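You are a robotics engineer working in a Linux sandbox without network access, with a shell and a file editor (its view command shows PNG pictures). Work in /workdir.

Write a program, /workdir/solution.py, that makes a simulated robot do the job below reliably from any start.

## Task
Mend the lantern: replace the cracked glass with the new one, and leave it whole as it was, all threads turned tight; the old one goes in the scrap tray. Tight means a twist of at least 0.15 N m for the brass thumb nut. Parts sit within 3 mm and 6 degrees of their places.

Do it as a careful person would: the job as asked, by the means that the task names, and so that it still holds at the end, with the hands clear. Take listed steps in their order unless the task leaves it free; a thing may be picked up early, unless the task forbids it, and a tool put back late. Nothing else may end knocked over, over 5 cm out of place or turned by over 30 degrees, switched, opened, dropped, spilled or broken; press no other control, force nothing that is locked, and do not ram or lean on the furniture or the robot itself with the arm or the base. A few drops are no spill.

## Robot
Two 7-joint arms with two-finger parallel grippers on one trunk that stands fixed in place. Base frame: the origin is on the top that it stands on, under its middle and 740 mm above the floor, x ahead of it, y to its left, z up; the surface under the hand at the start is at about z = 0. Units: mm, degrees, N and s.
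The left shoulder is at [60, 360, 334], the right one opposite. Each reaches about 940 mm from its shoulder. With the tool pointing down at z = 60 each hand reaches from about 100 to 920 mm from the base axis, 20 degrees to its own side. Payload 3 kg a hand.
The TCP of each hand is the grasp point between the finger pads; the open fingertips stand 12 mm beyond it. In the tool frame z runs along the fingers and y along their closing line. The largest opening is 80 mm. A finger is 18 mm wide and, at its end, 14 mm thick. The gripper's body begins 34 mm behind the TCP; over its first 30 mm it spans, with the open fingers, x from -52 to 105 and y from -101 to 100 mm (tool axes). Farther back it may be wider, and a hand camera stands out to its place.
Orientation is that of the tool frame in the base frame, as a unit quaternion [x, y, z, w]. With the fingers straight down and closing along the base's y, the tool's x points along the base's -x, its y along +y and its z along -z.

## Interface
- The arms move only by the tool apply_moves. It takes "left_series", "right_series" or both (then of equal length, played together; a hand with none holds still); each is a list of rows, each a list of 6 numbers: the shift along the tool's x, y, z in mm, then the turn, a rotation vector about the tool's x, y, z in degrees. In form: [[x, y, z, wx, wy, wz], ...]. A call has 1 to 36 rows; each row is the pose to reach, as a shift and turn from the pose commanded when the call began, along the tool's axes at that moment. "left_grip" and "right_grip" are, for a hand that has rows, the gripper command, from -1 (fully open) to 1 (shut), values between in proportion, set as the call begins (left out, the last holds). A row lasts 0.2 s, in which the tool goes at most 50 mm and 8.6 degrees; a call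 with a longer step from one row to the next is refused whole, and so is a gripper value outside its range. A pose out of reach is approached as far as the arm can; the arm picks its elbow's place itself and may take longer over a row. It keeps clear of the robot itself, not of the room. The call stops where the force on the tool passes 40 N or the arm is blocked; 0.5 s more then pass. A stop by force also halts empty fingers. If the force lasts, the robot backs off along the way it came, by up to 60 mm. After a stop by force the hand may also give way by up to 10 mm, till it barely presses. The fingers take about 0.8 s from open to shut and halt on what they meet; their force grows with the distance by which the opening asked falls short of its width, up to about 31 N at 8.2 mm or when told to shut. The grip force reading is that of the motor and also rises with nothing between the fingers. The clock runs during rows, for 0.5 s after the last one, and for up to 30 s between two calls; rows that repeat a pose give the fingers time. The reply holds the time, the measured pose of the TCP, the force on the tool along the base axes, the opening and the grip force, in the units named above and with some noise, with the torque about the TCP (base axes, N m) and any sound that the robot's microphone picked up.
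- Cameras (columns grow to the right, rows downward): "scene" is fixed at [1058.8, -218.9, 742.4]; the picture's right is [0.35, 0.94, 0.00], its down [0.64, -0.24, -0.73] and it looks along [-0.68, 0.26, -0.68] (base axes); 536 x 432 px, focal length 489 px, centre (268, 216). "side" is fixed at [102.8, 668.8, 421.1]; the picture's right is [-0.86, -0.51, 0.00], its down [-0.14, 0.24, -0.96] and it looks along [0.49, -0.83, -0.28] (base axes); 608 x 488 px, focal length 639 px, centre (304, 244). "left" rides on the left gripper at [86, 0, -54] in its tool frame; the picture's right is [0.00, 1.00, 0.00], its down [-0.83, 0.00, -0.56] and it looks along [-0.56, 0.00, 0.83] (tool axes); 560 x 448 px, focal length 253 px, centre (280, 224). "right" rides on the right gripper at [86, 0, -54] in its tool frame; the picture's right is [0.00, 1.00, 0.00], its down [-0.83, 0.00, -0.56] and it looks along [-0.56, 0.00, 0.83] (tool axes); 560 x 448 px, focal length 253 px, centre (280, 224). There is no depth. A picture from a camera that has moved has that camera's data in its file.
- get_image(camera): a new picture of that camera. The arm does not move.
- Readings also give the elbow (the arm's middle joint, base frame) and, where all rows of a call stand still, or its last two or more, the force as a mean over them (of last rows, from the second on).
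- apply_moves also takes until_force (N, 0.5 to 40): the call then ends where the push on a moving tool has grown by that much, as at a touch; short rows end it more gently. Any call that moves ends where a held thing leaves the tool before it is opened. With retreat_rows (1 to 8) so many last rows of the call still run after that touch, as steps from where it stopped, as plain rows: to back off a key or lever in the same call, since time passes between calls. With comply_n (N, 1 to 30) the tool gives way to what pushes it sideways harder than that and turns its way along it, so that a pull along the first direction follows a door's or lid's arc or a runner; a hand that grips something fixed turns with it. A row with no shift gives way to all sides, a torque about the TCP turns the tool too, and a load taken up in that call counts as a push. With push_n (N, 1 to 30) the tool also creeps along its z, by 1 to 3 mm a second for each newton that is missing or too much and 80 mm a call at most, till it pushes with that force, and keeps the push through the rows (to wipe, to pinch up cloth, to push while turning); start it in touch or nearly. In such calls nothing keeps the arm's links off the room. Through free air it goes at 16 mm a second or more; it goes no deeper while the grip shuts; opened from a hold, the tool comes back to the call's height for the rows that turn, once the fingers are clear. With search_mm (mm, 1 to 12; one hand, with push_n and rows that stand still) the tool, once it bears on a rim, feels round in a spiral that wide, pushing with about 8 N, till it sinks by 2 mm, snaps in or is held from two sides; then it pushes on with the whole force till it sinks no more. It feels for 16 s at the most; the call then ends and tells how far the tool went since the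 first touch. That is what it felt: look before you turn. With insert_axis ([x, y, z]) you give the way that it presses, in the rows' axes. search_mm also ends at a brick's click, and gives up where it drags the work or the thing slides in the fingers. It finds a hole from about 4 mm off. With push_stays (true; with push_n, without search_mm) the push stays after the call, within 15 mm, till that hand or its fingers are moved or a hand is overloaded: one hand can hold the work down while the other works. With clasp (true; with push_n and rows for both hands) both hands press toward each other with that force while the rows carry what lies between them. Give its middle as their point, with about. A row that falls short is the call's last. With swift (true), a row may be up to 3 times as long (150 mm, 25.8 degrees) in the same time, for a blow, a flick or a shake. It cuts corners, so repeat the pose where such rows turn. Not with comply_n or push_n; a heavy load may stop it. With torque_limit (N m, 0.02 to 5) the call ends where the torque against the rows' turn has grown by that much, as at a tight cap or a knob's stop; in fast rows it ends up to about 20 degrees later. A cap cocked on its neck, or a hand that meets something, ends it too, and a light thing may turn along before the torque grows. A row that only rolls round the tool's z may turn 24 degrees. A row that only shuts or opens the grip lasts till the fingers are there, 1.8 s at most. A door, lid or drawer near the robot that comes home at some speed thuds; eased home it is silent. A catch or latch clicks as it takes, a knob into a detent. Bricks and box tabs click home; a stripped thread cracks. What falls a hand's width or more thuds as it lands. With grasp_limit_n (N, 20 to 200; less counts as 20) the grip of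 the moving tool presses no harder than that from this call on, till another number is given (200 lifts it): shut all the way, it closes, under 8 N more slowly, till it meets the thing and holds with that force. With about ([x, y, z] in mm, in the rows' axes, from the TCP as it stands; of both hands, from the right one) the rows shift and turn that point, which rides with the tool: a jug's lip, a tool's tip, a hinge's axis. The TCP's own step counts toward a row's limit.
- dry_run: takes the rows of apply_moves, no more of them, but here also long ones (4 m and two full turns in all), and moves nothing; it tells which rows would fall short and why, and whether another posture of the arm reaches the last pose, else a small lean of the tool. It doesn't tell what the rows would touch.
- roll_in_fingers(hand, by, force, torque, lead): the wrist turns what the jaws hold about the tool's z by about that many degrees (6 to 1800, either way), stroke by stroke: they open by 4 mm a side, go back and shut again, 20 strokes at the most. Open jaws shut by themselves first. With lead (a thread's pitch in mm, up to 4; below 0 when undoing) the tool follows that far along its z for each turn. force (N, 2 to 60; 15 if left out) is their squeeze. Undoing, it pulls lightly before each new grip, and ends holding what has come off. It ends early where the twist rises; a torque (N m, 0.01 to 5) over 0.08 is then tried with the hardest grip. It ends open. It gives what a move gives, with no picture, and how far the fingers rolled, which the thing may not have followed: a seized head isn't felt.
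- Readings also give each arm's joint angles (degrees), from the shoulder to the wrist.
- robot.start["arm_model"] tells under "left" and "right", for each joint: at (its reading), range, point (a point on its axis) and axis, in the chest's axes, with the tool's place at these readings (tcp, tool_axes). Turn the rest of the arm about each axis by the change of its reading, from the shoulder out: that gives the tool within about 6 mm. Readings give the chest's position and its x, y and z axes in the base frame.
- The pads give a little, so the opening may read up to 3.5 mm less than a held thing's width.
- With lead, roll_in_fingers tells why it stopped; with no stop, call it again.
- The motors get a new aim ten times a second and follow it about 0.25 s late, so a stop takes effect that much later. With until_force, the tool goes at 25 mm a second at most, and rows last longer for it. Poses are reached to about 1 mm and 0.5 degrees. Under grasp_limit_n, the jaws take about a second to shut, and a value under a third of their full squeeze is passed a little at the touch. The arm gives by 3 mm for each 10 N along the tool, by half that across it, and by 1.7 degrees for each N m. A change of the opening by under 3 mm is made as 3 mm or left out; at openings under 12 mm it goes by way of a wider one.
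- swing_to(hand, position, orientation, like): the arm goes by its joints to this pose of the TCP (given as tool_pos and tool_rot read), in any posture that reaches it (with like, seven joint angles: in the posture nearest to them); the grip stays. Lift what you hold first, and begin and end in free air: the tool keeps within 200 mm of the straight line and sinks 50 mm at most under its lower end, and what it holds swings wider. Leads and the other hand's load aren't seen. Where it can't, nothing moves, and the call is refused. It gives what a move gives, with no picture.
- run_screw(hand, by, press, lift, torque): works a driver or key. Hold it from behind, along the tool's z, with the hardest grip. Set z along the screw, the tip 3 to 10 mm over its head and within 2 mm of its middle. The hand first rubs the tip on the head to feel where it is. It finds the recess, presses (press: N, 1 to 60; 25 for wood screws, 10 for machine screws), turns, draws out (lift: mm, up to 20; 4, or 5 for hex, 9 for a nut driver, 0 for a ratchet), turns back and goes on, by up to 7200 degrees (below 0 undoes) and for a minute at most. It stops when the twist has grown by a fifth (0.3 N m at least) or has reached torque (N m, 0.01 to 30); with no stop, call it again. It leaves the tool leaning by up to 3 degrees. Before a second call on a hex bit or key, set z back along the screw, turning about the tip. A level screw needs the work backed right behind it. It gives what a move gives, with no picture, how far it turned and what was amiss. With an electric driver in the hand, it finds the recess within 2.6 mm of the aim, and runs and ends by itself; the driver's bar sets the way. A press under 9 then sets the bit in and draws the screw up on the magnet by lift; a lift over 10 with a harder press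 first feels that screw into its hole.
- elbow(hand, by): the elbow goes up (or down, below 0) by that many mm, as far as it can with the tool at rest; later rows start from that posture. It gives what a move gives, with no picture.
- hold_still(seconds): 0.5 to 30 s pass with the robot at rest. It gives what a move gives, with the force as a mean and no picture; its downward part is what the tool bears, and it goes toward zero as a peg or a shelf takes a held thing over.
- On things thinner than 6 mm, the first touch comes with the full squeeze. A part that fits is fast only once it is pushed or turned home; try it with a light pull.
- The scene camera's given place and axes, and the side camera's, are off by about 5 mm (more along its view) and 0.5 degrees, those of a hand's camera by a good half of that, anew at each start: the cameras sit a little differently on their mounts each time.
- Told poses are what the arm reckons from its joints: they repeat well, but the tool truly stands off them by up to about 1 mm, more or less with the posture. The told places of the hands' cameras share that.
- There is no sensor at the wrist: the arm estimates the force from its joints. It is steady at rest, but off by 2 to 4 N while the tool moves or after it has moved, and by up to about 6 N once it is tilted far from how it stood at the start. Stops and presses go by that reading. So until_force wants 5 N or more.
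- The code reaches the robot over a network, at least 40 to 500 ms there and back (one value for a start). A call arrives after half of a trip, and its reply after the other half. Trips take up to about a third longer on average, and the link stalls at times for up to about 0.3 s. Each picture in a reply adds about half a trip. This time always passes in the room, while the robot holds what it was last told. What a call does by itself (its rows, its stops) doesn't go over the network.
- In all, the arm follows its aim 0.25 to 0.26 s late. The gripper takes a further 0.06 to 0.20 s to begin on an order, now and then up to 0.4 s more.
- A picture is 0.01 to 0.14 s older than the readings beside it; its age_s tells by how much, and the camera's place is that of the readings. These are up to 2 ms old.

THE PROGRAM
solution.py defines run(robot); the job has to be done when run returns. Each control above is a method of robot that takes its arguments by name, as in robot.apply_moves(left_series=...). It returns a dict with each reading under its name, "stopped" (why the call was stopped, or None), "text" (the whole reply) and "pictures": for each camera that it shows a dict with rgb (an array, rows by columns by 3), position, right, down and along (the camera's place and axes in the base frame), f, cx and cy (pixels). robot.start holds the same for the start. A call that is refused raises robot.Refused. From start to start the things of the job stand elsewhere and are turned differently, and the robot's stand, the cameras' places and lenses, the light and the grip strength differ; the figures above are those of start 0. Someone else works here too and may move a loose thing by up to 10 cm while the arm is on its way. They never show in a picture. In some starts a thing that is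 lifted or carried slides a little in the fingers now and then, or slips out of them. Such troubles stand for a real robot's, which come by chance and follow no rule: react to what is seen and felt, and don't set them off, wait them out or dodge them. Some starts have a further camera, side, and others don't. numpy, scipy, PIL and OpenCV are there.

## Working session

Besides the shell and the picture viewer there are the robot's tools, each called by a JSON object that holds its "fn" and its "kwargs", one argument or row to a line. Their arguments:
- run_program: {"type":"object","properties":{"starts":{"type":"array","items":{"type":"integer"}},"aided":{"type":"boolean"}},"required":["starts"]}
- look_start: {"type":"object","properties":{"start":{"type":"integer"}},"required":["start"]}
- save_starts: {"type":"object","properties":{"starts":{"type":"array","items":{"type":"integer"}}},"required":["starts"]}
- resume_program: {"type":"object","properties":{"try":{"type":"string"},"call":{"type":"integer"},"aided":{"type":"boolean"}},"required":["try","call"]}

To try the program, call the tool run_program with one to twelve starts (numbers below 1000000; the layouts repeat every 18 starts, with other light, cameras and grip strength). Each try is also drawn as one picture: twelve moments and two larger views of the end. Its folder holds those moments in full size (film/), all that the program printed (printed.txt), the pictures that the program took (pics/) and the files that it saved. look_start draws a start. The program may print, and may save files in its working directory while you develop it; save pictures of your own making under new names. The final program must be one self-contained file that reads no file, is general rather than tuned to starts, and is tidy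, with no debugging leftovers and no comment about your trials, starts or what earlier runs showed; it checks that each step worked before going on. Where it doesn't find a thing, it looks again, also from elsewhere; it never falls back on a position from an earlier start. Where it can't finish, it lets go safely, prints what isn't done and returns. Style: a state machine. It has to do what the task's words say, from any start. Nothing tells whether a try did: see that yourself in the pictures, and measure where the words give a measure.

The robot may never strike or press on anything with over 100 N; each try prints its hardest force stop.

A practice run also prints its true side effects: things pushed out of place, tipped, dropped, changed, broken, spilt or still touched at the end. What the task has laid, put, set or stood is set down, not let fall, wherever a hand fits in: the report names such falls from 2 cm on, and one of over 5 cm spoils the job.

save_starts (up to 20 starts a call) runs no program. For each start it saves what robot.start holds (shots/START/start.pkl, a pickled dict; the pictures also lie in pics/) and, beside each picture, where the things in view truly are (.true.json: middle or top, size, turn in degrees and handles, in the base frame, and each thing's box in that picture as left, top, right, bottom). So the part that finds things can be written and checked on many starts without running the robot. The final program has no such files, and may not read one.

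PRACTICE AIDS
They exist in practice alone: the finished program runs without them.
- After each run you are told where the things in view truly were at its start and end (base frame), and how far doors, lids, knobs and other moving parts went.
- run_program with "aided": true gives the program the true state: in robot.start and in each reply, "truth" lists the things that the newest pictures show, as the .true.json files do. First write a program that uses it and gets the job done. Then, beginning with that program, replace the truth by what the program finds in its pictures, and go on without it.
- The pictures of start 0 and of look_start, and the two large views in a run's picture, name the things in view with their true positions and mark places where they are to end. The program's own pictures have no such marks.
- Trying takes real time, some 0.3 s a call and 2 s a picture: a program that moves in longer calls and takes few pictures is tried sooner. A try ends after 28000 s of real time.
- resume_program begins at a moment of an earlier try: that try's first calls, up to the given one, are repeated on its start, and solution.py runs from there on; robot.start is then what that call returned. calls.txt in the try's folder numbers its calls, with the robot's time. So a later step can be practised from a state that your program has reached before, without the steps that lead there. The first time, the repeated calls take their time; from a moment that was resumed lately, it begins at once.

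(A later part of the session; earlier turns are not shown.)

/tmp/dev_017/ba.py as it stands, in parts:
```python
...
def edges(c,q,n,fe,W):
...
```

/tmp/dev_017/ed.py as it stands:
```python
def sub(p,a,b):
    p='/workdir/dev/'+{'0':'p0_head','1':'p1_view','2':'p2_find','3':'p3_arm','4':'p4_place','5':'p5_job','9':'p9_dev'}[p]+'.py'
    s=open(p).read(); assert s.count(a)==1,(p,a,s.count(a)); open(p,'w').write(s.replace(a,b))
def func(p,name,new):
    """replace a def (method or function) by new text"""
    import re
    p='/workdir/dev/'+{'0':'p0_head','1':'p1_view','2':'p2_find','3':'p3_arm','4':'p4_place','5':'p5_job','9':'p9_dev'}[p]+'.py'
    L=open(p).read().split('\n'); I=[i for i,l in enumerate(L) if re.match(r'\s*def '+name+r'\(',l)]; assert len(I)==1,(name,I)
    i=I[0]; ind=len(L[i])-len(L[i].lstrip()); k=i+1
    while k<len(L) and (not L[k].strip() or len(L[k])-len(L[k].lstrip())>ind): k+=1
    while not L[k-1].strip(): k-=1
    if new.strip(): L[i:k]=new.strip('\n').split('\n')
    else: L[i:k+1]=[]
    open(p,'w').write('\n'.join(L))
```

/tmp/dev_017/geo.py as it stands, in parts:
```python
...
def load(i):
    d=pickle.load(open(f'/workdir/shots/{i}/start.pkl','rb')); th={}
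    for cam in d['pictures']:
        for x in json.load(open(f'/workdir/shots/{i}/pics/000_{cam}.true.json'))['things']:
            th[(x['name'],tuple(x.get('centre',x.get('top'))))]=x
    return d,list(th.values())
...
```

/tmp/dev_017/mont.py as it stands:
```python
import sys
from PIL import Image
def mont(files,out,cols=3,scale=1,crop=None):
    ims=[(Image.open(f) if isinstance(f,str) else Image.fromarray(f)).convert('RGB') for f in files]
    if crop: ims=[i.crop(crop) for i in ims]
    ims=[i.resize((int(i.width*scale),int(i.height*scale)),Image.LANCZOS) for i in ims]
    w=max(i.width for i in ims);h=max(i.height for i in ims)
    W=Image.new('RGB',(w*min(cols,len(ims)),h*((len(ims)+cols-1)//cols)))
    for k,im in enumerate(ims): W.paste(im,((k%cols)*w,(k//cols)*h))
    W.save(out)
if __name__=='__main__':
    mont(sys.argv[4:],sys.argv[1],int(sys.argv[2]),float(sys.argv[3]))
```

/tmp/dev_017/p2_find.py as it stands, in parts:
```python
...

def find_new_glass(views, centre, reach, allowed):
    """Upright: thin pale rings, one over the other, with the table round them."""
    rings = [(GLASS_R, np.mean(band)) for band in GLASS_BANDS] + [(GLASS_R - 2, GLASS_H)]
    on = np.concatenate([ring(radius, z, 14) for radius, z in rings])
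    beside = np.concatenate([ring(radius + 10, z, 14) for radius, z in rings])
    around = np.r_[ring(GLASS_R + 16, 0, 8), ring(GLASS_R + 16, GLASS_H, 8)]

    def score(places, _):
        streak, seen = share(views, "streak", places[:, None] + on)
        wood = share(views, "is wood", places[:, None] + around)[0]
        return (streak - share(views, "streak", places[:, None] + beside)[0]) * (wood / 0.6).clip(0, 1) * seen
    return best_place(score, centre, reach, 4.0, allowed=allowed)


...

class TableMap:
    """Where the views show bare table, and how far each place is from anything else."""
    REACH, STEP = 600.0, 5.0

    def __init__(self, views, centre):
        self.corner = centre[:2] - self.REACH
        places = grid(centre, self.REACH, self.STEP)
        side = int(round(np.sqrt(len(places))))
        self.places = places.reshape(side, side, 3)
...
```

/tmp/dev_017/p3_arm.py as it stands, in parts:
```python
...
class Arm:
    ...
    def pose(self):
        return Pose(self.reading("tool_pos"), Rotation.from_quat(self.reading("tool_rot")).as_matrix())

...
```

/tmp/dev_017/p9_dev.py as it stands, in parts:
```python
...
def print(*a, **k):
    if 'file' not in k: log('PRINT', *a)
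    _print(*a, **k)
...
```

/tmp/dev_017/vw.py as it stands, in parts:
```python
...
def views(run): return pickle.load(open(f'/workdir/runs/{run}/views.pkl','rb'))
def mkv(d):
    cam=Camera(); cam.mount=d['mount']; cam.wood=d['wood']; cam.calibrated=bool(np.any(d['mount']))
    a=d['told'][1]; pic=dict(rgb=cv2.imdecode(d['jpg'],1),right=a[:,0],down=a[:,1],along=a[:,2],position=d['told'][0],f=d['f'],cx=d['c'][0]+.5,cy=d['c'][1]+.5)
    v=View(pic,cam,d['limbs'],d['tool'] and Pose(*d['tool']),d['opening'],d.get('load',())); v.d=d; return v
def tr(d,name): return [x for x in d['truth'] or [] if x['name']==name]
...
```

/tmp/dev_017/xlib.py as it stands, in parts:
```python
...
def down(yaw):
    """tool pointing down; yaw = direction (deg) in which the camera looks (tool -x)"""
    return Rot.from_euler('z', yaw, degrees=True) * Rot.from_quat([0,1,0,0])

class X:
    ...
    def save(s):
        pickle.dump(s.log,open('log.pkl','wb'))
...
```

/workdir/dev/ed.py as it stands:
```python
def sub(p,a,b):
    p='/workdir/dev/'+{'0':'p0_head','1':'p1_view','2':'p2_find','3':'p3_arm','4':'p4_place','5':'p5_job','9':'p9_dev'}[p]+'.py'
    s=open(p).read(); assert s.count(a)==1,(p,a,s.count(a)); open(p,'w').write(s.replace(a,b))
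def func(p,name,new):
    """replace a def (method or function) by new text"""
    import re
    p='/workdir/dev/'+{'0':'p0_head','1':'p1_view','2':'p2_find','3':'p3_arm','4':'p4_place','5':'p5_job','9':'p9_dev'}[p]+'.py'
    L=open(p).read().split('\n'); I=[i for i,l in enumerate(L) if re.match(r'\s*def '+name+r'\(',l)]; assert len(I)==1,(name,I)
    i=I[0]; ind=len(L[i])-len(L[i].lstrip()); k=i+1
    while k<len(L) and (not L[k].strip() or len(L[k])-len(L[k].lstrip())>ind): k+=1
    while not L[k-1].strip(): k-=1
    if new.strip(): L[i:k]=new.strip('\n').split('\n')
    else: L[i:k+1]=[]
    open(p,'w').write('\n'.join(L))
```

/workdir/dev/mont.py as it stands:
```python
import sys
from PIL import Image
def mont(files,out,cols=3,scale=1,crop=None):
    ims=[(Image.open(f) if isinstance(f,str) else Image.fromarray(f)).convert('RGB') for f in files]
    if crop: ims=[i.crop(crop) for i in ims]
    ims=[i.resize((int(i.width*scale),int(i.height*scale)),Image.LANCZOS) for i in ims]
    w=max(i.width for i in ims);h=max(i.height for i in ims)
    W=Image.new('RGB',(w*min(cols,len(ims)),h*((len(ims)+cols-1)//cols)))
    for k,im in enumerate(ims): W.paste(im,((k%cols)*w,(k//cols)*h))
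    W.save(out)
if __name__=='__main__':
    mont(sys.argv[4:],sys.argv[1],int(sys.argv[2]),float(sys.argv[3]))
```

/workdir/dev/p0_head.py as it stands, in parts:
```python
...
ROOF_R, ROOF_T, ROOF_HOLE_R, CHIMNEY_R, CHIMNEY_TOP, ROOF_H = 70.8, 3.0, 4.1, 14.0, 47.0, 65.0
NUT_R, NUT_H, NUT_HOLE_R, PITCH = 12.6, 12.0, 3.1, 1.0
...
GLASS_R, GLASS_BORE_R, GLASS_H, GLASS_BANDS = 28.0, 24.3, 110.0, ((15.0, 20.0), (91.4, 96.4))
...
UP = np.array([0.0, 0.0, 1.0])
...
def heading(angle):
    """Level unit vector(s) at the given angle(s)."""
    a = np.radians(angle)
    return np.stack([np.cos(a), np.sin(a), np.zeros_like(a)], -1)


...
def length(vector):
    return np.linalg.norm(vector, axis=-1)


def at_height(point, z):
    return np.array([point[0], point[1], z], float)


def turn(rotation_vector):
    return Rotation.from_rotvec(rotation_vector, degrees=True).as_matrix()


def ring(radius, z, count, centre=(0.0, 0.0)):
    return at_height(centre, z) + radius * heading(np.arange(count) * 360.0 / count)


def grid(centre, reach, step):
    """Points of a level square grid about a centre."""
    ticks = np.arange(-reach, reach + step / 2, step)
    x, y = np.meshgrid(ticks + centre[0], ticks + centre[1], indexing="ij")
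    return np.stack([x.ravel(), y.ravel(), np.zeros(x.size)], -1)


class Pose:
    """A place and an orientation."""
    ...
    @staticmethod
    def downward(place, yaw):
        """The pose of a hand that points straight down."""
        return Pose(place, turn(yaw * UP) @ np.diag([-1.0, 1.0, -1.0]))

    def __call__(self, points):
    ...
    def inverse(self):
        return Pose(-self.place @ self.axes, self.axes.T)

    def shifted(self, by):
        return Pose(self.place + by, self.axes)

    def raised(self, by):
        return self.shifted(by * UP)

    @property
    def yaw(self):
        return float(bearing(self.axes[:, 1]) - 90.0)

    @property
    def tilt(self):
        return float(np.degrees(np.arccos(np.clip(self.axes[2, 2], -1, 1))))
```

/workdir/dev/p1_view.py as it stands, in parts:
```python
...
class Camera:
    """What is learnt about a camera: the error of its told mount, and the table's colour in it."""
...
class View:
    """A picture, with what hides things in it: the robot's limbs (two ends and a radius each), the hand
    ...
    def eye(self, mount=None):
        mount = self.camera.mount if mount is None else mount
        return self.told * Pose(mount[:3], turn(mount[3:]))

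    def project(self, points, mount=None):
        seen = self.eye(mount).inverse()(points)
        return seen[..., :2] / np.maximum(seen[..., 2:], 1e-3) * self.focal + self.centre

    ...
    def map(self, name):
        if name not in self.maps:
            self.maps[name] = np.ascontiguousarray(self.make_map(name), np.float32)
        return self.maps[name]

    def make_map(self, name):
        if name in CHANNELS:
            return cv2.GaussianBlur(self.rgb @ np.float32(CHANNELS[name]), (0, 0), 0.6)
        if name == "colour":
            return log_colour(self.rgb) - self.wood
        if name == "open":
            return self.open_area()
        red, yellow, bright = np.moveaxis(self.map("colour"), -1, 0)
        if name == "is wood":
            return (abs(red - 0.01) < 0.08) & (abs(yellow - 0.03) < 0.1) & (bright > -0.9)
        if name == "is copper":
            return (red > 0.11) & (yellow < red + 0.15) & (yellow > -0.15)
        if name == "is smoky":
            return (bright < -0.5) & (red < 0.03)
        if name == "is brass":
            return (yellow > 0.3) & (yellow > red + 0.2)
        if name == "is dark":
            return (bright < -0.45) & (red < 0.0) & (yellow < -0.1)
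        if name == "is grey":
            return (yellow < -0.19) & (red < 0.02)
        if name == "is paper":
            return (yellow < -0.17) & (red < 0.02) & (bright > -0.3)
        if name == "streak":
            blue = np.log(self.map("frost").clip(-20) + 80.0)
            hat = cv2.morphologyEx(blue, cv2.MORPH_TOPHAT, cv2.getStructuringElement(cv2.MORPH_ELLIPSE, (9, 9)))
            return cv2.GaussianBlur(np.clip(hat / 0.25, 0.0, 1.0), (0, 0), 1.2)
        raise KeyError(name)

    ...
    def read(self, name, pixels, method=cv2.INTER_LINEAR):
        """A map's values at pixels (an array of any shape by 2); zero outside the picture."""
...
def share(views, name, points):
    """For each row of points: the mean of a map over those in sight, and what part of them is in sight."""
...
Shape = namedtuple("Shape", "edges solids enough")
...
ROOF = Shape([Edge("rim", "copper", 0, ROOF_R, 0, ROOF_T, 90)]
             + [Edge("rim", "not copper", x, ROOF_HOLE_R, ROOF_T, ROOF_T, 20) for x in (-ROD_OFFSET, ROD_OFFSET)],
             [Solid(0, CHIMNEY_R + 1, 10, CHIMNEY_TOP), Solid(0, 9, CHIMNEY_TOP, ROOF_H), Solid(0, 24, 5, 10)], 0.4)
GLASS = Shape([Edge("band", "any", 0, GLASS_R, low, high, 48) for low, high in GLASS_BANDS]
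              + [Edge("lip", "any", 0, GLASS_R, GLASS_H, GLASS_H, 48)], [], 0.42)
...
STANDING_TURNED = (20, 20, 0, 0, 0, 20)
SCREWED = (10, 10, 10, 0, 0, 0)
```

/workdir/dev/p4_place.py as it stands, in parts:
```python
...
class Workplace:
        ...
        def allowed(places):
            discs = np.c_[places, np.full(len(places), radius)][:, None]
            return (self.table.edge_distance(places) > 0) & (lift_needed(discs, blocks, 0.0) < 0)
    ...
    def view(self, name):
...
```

View /workdir/v/b.png

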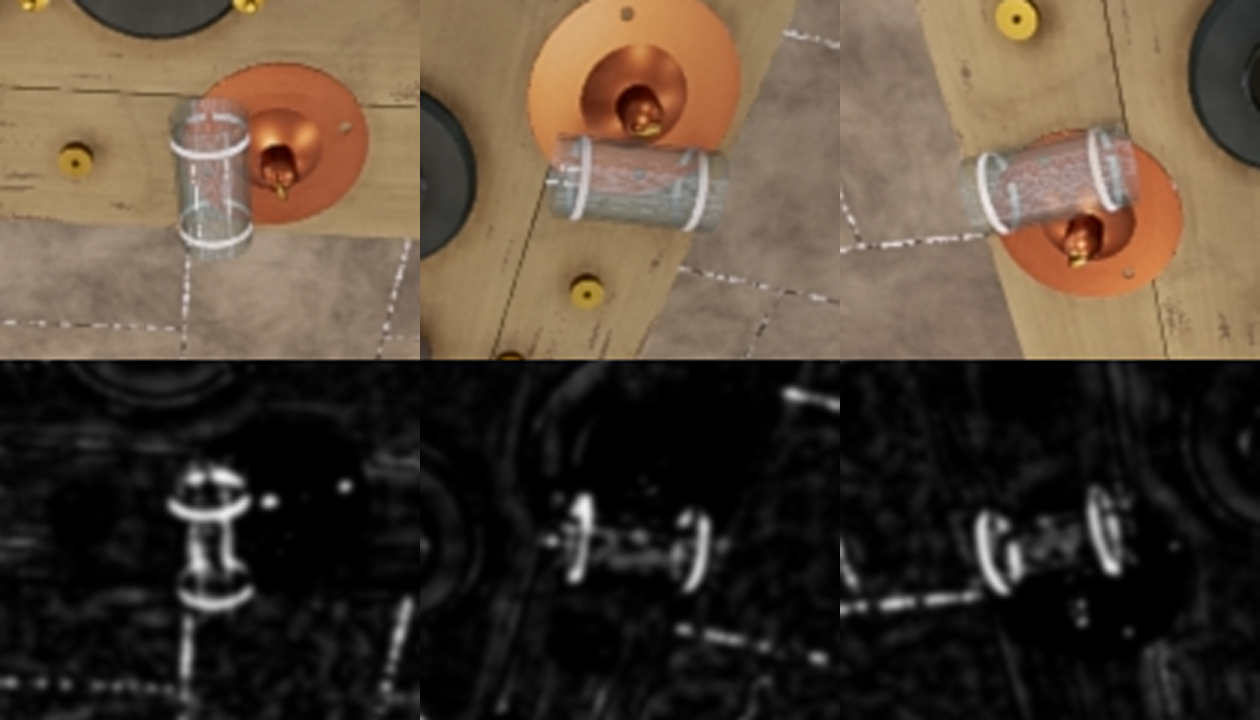

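```bash
cd /workdir; cat > /tmp/m.py <<'EOF'
import sys; sys.path.insert(0,'/workdir/dev')
from vw import *
import os
for r in sorted(glob.glob('/workdir/runs/01[3-7]_start*')):
    if not os.path.exists(r+'/views.pkl'): continue
    last={}; out=[]
    for d in pickle.load(open(r+'/views.pkl','rb')):
        for x in d['truth'] or []:
            if 'nut' in x['name'] or 'roof' in x['name'] or 'crack' in x['name'] or 'centre' not in x: continue
            c=np.array(x['centre'])
            if x['name'] in last and length(c-last[x['name']])>15 and not (x['name']=='glass' and (c[2]>58 or last[x['name']][2]>58)): out.append((x['name'],d['call'],d['state'],last[x['name']],c))
            last[x['name']]=c
    if out: print(r[-12:],str(out[:3])[:330])
d=views('017_start5')[3]
for x in d['truth']: print(x)
EOF
python3 /tmp/m.py
```

```text
s/014_start2 [('lantern foot', 189, ('UNSCREW', 'nut'), array([462., -35.,  71.]), array([438., -53.,  71.])), ('lantern foot', 599, ('TIGHTEN', 'nut'), array([444., -70.,  71.]), array([459., -86.,  71.]))]
s/014_start3 [('lantern foot', 837, ('TIGHTEN', 'nut'), array([485., -76.,  71.]), array([500., -60.,  71.])), ('lantern foot', 872, ('TIGHTEN', 'nut'), array([512., -62.,  71.]), array([528., -61.,  71.])), ('lantern foot', 906, ('TIGHTEN', 'nut'), array([530., -64.,  71.]), array([540., -93.,  71.]))]
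s/017_start1 [('lantern foot', 885, ('TIGHTEN', 'nut'), array([471., -32.,  71.]), array([485., -24.,  71.])), ('lantern foot', 904, ('TIGHTEN', 'nut'), array([485., -24.,  71.]), array([522., -26.,  71.])), ('lantern foot', 945, ('TIGHTEN', 'nut'), array([523., -24.,  71.]), array([537., -32.,  71.]))]
s/017_start2 [('lantern foot', 833, ('TIGHTEN', 'nut'), array([460., -31.,  71.]), array([476., -21.,  71.]))]
s/017_start4 [('lantern foot', 40, ('UNSCREW', 'nut'), array([495., -71.,  71.]), array([510., -32.,  71.])), ('lantern foot', 57, ('UNSCREW', 'nut'), array([509., -43.,  71.]), array([509., -17.,  71.])), ('lantern foot', 100, ('UNSCREW', 'nut'), array([509., -17.,  71.]), array([504.,  11.,  71.]))]
{'name': 'glass', 'centre': [314.0, 68.0, 55.0], 'size': [56.0, 55.0, 110.0], 'yaw': 97.0, 'tilt': 0, 'foot_top_z': [0.0, 110.0]}
{'name': 'lantern roof', 'centre': [389.0, -35.0, 161.0], 'size': [140.0, 140.0, 65.0], 'yaw': 135.0, 'tilt': 0, 'foot_top_z': [128.0, 193.0]}
{'name': 'brass thumb nut', 'centre': [428.0, -74.0, 137.0], 'size': [25.0, 25.0, 12.0], 'yaw': 135.0, 'tilt': 0, 'foot_top_z': [131.0, 143.0]}
{'name': 'brass thumb nut', 'centre': [350.0, 3.0, 137.0], 'size': [25.0, 25.0, 12.0], 'yaw': 135.0, 'tilt': 0, 'foot_top_z': [131.0, 143.0]}
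{'name': 'cracked glass', 'centre': [389.0, -35.0, 73.0], 'size': [56.0, 55.0, 110.0], 'yaw': 135.0, 'tilt': 0, 'foot_top_z': [18.0, 128.0]}
{'name': 'lantern scrap', 'top': [508.0, -179.0, 4.0], 'size': [144.0, 124.0], 'yaw': 110.0}
{'name': 'scrap tray', 'centre': [508.0, -179.0, 18.0], 'size': [150.0, 130.0, 35.0], 'yaw': 110.0, 'tilt': 0, 'foot_top_z': [0.0, 35.0]}
{'name': 'leaflet', 'centre': [193.0, -219.0, 133.0], 'size': [420.0, 193.0, 265.0], 'yaw': 135.0, 'tilt': 0, 'foot_top_z': [0.0, 265.0]}
{'name': 'lantern foot', 'centre': [389.0, -35.0, 71.0], 'size': [142.0, 142.0, 142.0], 'yaw': 135.0, 'tilt': 0, 'foot_top_z': [0.0, 142.0]}
```

```bash
cd /workdir; cat > /tmp/m.py <<'EOF'
import sys; sys.path.insert(0,'/workdir/dev')
from vw import *
from PIL import Image
ims=[]
for run,sel in (('017_start0',lambda d:d['state'][0]=='INSPECT'),('017_start16',lambda d:d['state'][0]=='INSPECT'),('017_start13',lambda d:d['state']==('SEARCH','cracked glass'))):
  for d in [d for d in views(run) if sel(d) and tr(d,'cracked glass')][:2]:
    v=mkv(d); t=tr(d,'cracked glass')
    c=v.project(np.array(t[0]['centre'])).astype(int)
    x,y=np.clip(c[0]-55,0,450),np.clip(c[1]-55,0,338)
    f=lambda n:(v.map(n)[y:y+110,x:x+110,None]*255).repeat(3,2).astype('u1')
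    ims.append(cv2.resize(np.vstack([v.rgb[y:y+110,x:x+110].astype('u1'),f('streak'),f('is smoky')]),None,fx=2,fy=2,interpolation=cv2.INTER_CUBIC))
Image.fromarray(np.hstack(ims)).save('/workdir/v/b.png')
EOF
python3 /tmp/m.py
```

```text
(no output)
```

View /workdir/v/b.png

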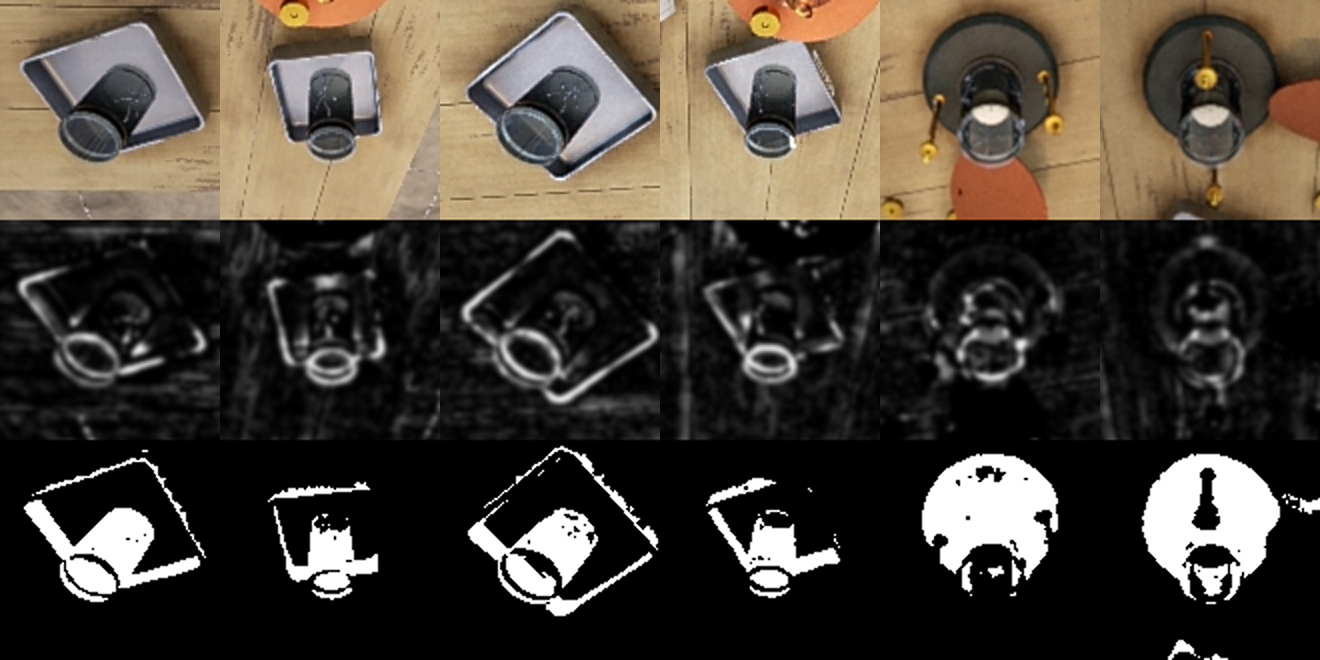

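```bash
cd /workdir; cat > /tmp/m.py <<'EOF'
import sys; sys.path.insert(0,'/workdir/dev')
from vw import *
from PIL import Image
import os
# find fixed-camera pictures that show a hand well
out=[]
for s in range(18):
    st=pickle.load(open(f'/workdir/shots/{s}/start.pkl','rb'))
    for cam in ('scene','side','left','right'):
        if cam not in st['pictures']: continue
        v=View(st['pictures'][cam],Camera())
        for side in ('left','right'):
            if side==cam: continue
            P=Pose(st[side+'_tool_pos'],Rotation.from_quat(st[side+'_tool_rot']).as_matrix())
            px=v.project(P([[0,0,10],[0,0,-220]])); h,w=v.rgb.shape[:2]
            e=P.inverse()(v.eye().place)
            if (px>20).all() and (px<[w-20,h-20]).all() and v.eye().inverse()(P.place)[2]>0: out.append((length(px[0]-px[1]),s,cam,side,e,v,P))
out.sort(key=lambda o:-o[0])
print([(int(o[0]),o[1],o[2],o[3],o[4]) for o in out[:10]])
ims=[]
for o in out[:6]:
    v,P=o[5],o[6]; k=3
    im=cv2.resize(v.rgb.astype('u1'),None,fx=k,fy=k,interpolation=cv2.INTER_CUBIC)
    for z,r in ((-105,45),(-140,45),(-180,45)):
        cv2.polylines(im,[((v.project(P(ring(r,z,24)))+.5)*k).astype(np.int32)],True,(0,255,0),1)
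    for z in (-34,-64):
        cv2.polylines(im,[((v.project(P([[-52,0,z],[-32,0,z],[-32,100,z],[32,100,z],[32,0,z],[105,0,z],[32,0,z],[32,-100,z],[-32,-100,z],[-32,0,z]]))+.5)*k).astype(np.int32)],True,(255,0,0),1)
    c=(v.project(P([0,0,-100]))*k).astype(int); im=np.pad(im,((400,400),(400,400),(0,0))); r=int(o[0]*k*0.7)
    ims.append(cv2.resize(im[c[1]+400-r:c[1]+400+r,c[0]+400-r:c[0]+400+r],(420,420)))
Image.fromarray(np.vstack([np.hstack(ims[:3]),np.hstack(ims[3:6])])).save('/workdir/v/b.png')
EOF
python3 /tmp/m.py
```

```text
[(205, 11, 'scene', 'right', array([-419.7,   77.8, -415.2])), (187, 14, 'scene', 'left', array([-546.6,  -72.3, -450.1])), (177, 8, 'side', 'left', array([ 593.6,  703.1, -179.8])), (177, 6, 'side', 'left', array([ 542.3,  680. , -312.5])), (173, 5, 'side', 'left', array([ 341.8,  880.3, -172.9])), (166, 3, 'side', 'left', array([ 423.8,  815.6, -338.5])), (165, 7, 'side', 'left', array([-915.7,  281.5, -233.3])), (164, 17, 'side', 'right', array([-909.7,  232.3, -333.4])), (160, 2, 'side', 'left', array([ 409.1,  819.5, -374.2])), (155, 7, 'side', 'right', array([-794.9,  717.4, -256.8]))]
```

View /workdir/v/b.png

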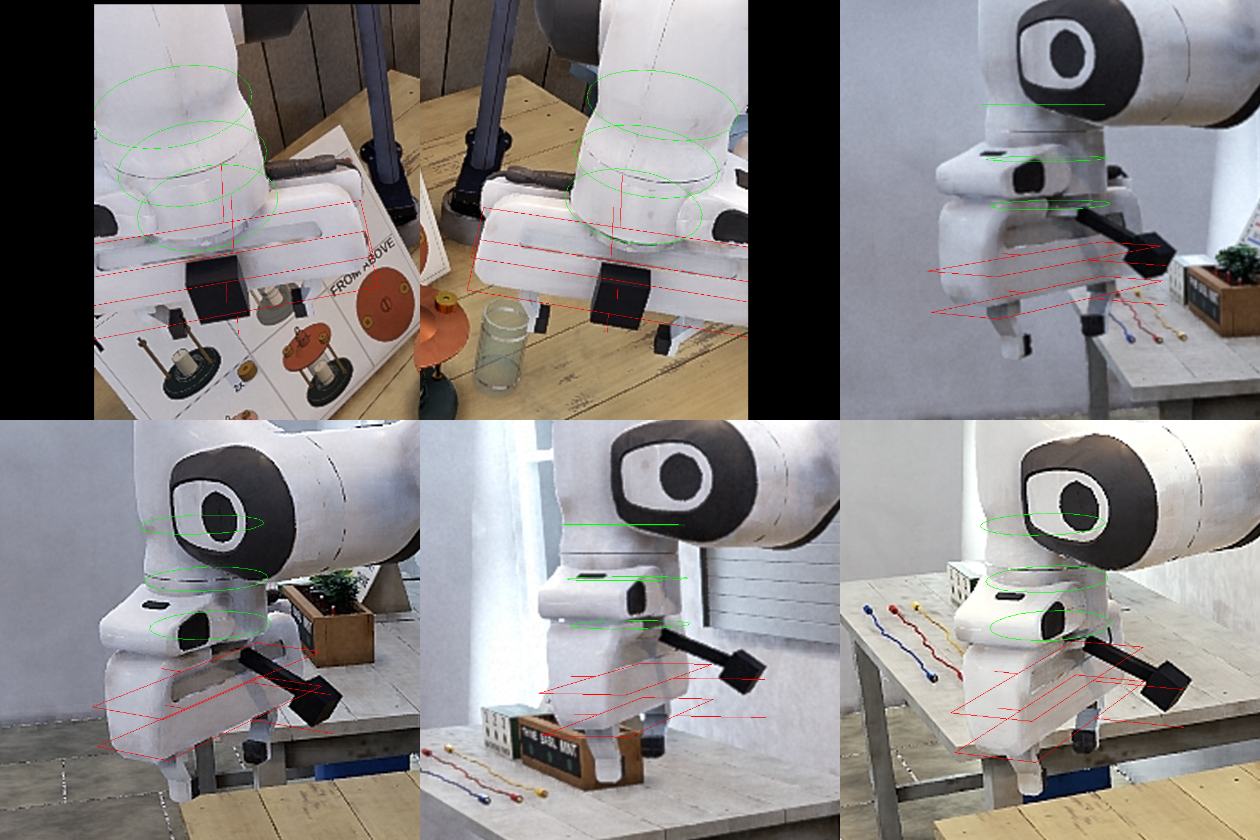

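```bash
cd /workdir; grep -c STROKE_HEIGHT dev/p5_job.py; rm -rf /tmp/dev_018; cp -r dev /tmp/dev_018
ls runs | tail -5
```

```text
2
018_start0
018_start1
018_start2
018_start4
018_start5
```

```bash
cd /workdir; cat > /tmp/e.py <<'EOF'
exec(open('dev/ed.py').read())
sub('0','''def at_height(point, z):''','''def unit(vector):
    return vector / np.maximum(length(vector), 1e-9)[..., None]


def dot(first, second):
    return (first * second).sum(-1, keepdims=True)


def at_height(point, z):''')
sub('0','''    def downward(place, yaw):
        """The pose of a hand that points straight down."""
        return Pose(place, turn(yaw * UP) @ np.diag([-1.0, 1.0, -1.0]))
''','''    def tipped(place, axis):
        """The pose whose z is tipped over onto an axis."""
        return Pose(place, turn(np.degrees(np.arccos(np.clip(axis[2], -1, 1))) * unit(np.cross(UP, axis))))

    @staticmethod
    def downward(place, yaw, lean=0.0):
        """The pose of a hand that points down.  A lean over 0 raises its camera."""
        return Pose(place, turn(yaw * UP) @ np.diag([-1.0, 1.0, -1.0]) @ turn((0, lean, 0)))
''')
sub('0','''        return self.shifted(by * UP)
''','''        return self.shifted(by * UP)

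    def backed(self, by):
        return self.shifted(-by * self.axes[:, 2])

    def turned(self, rotation_vector):
        """Turned about its own axes."""
        return Pose(self.place, self.axes @ turn(rotation_vector))
''')
sub('1','''GLASS = Shape(''','''ROOF_RIM = Shape(ROOF.edges[:1], [], 0.5)
GLASS = Shape(''')
sub('1','''SCREWED = (10, 10, 10, 0, 0, 0)''','''UPRIGHT = (10, 10, 10, 0, 0, 0)
ANYHOW = (10, 10, 10, 10, 10, 0)''')
sub('5','SCREWED','UPRIGHT')
s=open('dev/p2_find.py').read()
a=s.index('def find_new_glass('); b=s.index('class TableMap')
s=s[:a]+'''# A loose part is found by a cylinder, its body.  score(view, middles, axes) tells how well guesses at the
# body's middle and axis fit a view, and how much of each is in sight.  tilts are those to try, 0 first.
Body = namedtuple("Body", "radius height score tilts step")


def silhouette(name, radius, height):
    """A score for a cylinder of one material, with none of it close round it."""
    angles, gap = np.radians(np.arange(15.0, 360.0, 30.0))[:, None], 3.0 + radius / 8

    def score(view, middles, axes):
        rays = unit(middles - view.eye().place)
        across = unit(np.cross(rays, axes))
        outward = across * np.cos(angles) + np.cross(rays, across) * np.sin(angles)
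        along = dot(outward, axes)
        rim = height / 2 * (3 * along).clip(-1, 1) * axes + radius * unit(outward - along * axes)
        inside, seen = share([view], name, middles + np.concatenate([0.45 * rim, 0.85 * rim], 1))
        outside = share([view], name, middles + np.concatenate([rim + gap / 2 * outward, rim + 2 * gap * outward], 1))[0]
        return inside - outside, seen
    return score


def pale_rings(view, middles, axes, rings):
    """A score for a glass by thin pale rings: each by its distance from the middle toward the eye, and its arc."""
    rays = unit(middles - view.eye().place)
    axes = -axes * np.sign(dot(rays, axes))
    near = -unit(rays - dot(rays, axes) * axes)
    on, beside = [], []
    for offset, radius, arc in rings:
        angles = np.radians(np.linspace(-arc, arc, 10))[:, None]
        radial = near * np.cos(angles) + np.cross(axes, near) * np.sin(angles)
        on.append(middles + offset * axes + radius * radial)
        beside.append(middles + (offset - 9) * axes + (radius + 8) * radial)
    streak, seen = share([view], "streak", np.concatenate(on, 1))
    return streak - share([view], "streak", np.concatenate(beside, 1))[0], seen


def clear_glass(view, middles, axes):
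    band = np.mean(GLASS_BANDS[1]) - GLASS_H / 2
    value, seen = pale_rings(view, middles, axes, ((-band, GLASS_R, 80), (band, GLASS_R, 80), (GLASS_H / 2, GLASS_R - 2, 160)))
    return 1.6 * value, seen


def smoky_glass(view, middles, axes):
    column, seen = silhouette("is smoky", GLASS_R, GLASS_H)(view, middles, axes)
    return 0.8 * column + 0.6 * pale_rings(view, middles, axes, ((GLASS_H / 2, GLASS_R - 2, 160),))[0], seen


NUT_BODY = Body(NUT_R, NUT_H, silhouette("is brass", NUT_R, NUT_H), (0, 90), 6.0)
ROOF_BODY = Body(ROOF_R, ROOF_T, silhouette("is copper", ROOF_R, ROOF_T), (0, 15, 42, 42, 42, 70), 12.0)
NEW_BODY = Body(GLASS_R, GLASS_H, clear_glass, (0, 30, 65, 90, 90, 90, 90), 5.0)
OLD_BODY = Body(GLASS_R, GLASS_H, smoky_glass, (0, 30, 65, 90, 90, 90, 90), 9.0)


def find_body(views, body, places, supports, allowed, standing):
    """Likely poses of a body with their scores, the best first: guessed at the places, then improved step by step.

    supports are the heights of what it may lie on at each place; standing keeps it upright on the table.
    """
    def resting(axes):
        return body.radius * length(axes[..., :2]) + body.height / 2 * abs(axes[..., 2])

    def rate(middles, axes):
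        sights = np.array([body.score(view, middles[:, None], axes[:, None]) for view in views])
        return (sights[:, 0] * sights[:, 1]).sum(0) / np.maximum(sights[:, 1].sum(0), 0.6 * len(views)) * allowed(middles)

    chance, guesses = np.random.default_rng(0), []
    for tilt in np.radians(body.tilts[:1] if standing else body.tilts):
        axes = np.sin(tilt) * heading(chance.uniform(0, 360, len(places))) + np.cos(tilt) * UP
        heights = resting(axes) + (not standing) * supports * chance.uniform(-1, 2, len(places)).clip(0, 1)
        middles = places + heights[:, None] * UP
        values = rate(middles, axes)
        guesses += [(middles[i], axes[i]) for i in np.argsort(-values)[:40 if standing else 14]]
    middles, axes = np.swapaxes(guesses, 0, 1)
    for spread in (1.0, 0.7, 0.5, 0.35, 0.25, 0.15, 0.1):
        steps = chance.normal(0, spread, (2, len(middles), 24, 3)) * (np.arange(24) > 0)[:, None]
        axes = unit(axes[:, None] + (not standing) * 0.2 * steps[0])
        middles = middles[:, None] + body.step * steps[1] * (1, 1, not standing)
        middles[..., 2] = np.maximum(middles[..., 2], resting(axes))
        values = rate(middles.reshape(-1, 3), axes.reshape(-1, 3)).reshape(-1, 24)
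        best = np.arange(len(values)), values.argmax(-1)
        middles, axes, values = middles[best], axes[best], values[best]
    found = []
    for i in np.argsort(-values):
        if all(length(middles[i] - pose(body.height / 2 * UP)) > body.radius for pose, _ in found):
            found.append((Pose.tipped(middles[i], axes[i] * np.sign(axes[i, 2])).backed(body.height / 2), float(values[i])))
    return found


'''+s[b:]
open('dev/p2_find.py','w').write(s)
EOF
python3 /tmp/e.py; cat > dev/t3.py <<'EOF'
import sys,time,os; sys.path.insert(0,'/workdir/dev')
from mont import *
import pickle,glob
exec(''.join(open(f).read() for f in sorted(glob.glob('/workdir/dev/p[0-2]_*.py'))))
exec(open('/workdir/dev/vw.py').read().split('\n',3)[3])
def test(V,body,name,centre,reach,standing,sup=0):
    vs=[mkv(d) for d in V]; T=[x for d in V for x in tr(d,name)]
    if not T: return
    t0=time.time(); pl=grid(centre,reach,body.step)
    R=find_body(vs,body,pl,np.full(len(pl),sup),lambda m:np.ones(len(m)),standing)
    tc=np.array([x['centre'] for x in T])
    print(name,tc[0],T[0]['tilt'],'|',' | '.join(f"{p(body.height/2*UP)} t{p.tilt:.0f} s{s:.2f} e{length((p(body.height/2*UP)-tc)[:,:2]).min():.0f}" for p,s in R[:3]),f'{time.time()-t0:.1f}s')
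if __name__=='__main__':
  for r in sorted(glob.glob('/workdir/runs/017_start*')):
    V=views(r.split('/')[-1]); S=[d for d in V if d['state'][0]=='SURVEY' and d['cam'] in('right','left') and d['tool'][0][2]>390 and d['call']>6][:3]
    c=np.array([x for d in S for x in tr(d,'lantern foot')][0]['centre'])
    print(r[-8:],end=' '); test(S,NEW_BODY,'glass',c,450,True)
  V=[d for d in views('017_start5') if 392<=d['call']<=402]
  test(V,NEW_BODY,'glass',(418,38),250,False); test(V,NUT_BODY,'brass thumb nut',(418,38),250,False); test(V,ROOF_BODY,'lantern roof',(418,38),250,False);  test(V,OLD_BODY,'cracked glass',(418,-38),250,False)
  V=[d for d in views('017_start13') if 325<=d['call']<=333]
  test(V,ROOF_BODY,'lantern roof',(468,-55),250,False); test(V,OLD_BODY,'cracked glass',(468,-55),250,False,18); test(V,NEW_BODY,'glass',(468,-55),250,False)
EOF
python3 dev/t3.py
```

```text
7_start0 glass [233.  79.  55.] 0 | [237.4  74.7  55. ] t0 s0.35 e6 | [ 162.5 -144.3   55. ] t0 s0.26 e234 | [ 299.6 -196.7   55. ] t0 s0.21 e284 0.7s
7_start1 glass [400. 156.  55.] 0 | [403.3 154.6  55. ] t0 s0.34 e4 | [ 272.8 -122.2   55. ] t0 s0.23 e306 | [137.3 -77.   55. ] t0 s0.23 e351 0.6s
_start11 glass [106. 143.  55.] 0 | [105.1 142.9  55. ] t0 s0.38 e1 | [ 186.1 -389.4   55. ] t0 s0.26 e538 | [172.7 -76.5  55. ] t0 s0.25 e229 0.6sTraceback (most recent call last):
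  File "/workdir/dev/t3.py", line 16, in <module>
    c=np.array([x for d in S for x in tr(d,'lantern foot')][0]['centre'])
               ~~~~~~~~~~~~~~~~~~~~~~~~~~~~~~~~~~~~~~~~~~~~^^^
IndexError: list index out of range
```

```bash
cd /workdir; python3 - <<'EOF'
s=open('dev/t3.py').read()
s=s.replace("""S=[d for d in V if d['state'][0]=='SURVEY' and d['cam'] in('right','left') and d['tool'][0][2]>390 and d['call']>6][:3]
    c=np.array([x for d in S for x in tr(d,'lantern foot')][0]['centre'])""","""S=[d for d in V if d['state'][0]=='SURVEY']; k=[d['cam'] for d in S].index('left'); S=[d for d in S[k+1:] if d['tool'][0][2]>390]
    L=[d for d in V if d['cam']=='right'][-1]
    for d in S: d['mount']=L['mount']; d['wood']=L['wood']
    c=np.array([x for d in V for x in tr(d,'lantern foot')][0]['centre'])""")
open('dev/t3.py','w').write(s)
EOF
python3 dev/t3.py
```

```text
7_start0 glass [233.  79.  55.] 0 | [233.3  77.9  55. ] t0 s0.47 e1 | [ 142.7 -130.4   55. ] t0 s0.26 e228 | [ 159.6 -154.2   55. ] t0 s0.22 e245 0.7s
7_start1 glass [400. 156.  55.] 0 | [401.3 156.5  55. ] t0 s0.36 e1 | [ 269.6 -123.3   55. ] t0 s0.22 e308 | [132.6 -77.   55. ] t0 s0.21 e355 0.7s
_start11 glass [106. 143.  55.] 0 | [105.9 141.3  55. ] t0 s0.38 e2 | [ 188.3 -392.2   55. ] t0 s0.26 e542 | [187.9 -90.   55. ] t0 s0.25 e247 0.6s
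_start13 glass [343.  17.  55.] 0 | [342.9  15.5  55. ] t0 s0.41 e2 | [ 229.6 -219.2   55. ] t0 s0.28 e262 | [ 250.6 -242.3   55. ] t0 s0.24 e275 0.6s
_start16 glass [363.  68.  55.] 0 | [361.5  67.4  55. ] t0 s0.39 e2 | [ 272.5 -111.4   55. ] t0 s0.24 e201 | [ 153.3 -408.3   55. ] t0 s0.20 e520 0.6s
7_start2 glass [354. 132.  55.] 0 | [355.7 132.5  55. ] t0 s0.48 e2 | [149.6 -61.3  55. ] t0 s0.27 e281 | [303.7 -76.5  55. ] t0 s0.21 e215 0.6s
7_start3 glass [506. 138.  55.] 0 | [ 322.1 -204.    55. ] t0 s0.30 e388 | [505.2 137.4  55. ] t0 s0.26 e1 | [ 195.4 -166.1   55. ] t0 s0.25 e435 0.6s
7_start4 glass [306.  70.  55.] 0 | [305.   68.5  55. ] t0 s0.46 e2 | [ 263.3 -134.3   55. ] t0 s0.23 e209 | [ 216.5 -420.5   55. ] t0 s0.23 e499 0.6s
7_start5 glass [314.  68.  55.] 0 | [315.   66.9  55. ] t0 s0.29 e1 | [ 108.8 -125.6   55. ] t0 s0.25 e282 | [ 237.2 -166.8   55. ] t0 s0.21 e247 0.6s
7_start7 glass [ 23. 198.  55.] 0 | [428.3 192.2  55. ] t0 s0.39 e405 | [364.7  84.8  55. ] t0 s0.28 e360 | [402.8 232.7  55. ] t0 s0.25 e381 0.4s
glass [479. 117.  31.] 90 | [479.6 117.2  28.7] t89 s0.56 e1 | [ 245.  -168.8   57.2] t4 s0.38 e369 | [429.6  55.1  34.1] t88 s0.31 e79 1.1s
brass thumb nut [588. -44.   6.] 0 | [554.2  44.6   7. ] t5 s0.97 e0 | [585.2 -44.6   9.6] t18 s0.63 e3 0.3s
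lantern roof [436. 142.  33.] 0 | [425.9 136.8  17.9] t13 s0.80 e11 | [144.7 -66.3  84.3] t75 s0.72 e358 0.3s
cracked glass [ 505. -188.   59.] 0 | [ 520.  -207.3   41.5] t77 s0.55 e24 | [ 224.9 -185.    50.5] t66 s0.54 e280 | [362.8 -57.2  28.6] t89 s0.51 e193 0.7s
lantern roof [556. -13.  26.] 138 | [560.3 -35.6  51.4] t43 s0.97 e23 | [ 263.6 -189.5   43.5] t37 s0.68 e342 0.3s
cracked glass [ 459. -107.   73.] 0 | [ 357.1 -298.8   58.2] t72 s0.54 e217 | [ 430.3 -122.4   33. ] t85 s0.49 e33 | [ 430.8 -131.1   66.7] t29 s0.44 e37 0.7s
glass [343.  17.  55.] 0 | [ 272.  -180.    50.8] t63 s0.47 e209 | [343.4  15.7  55.8] t1 s0.44 e1 | [ 271.3 -208.5   51.5] t71 s0.42 e237 1.1s
```

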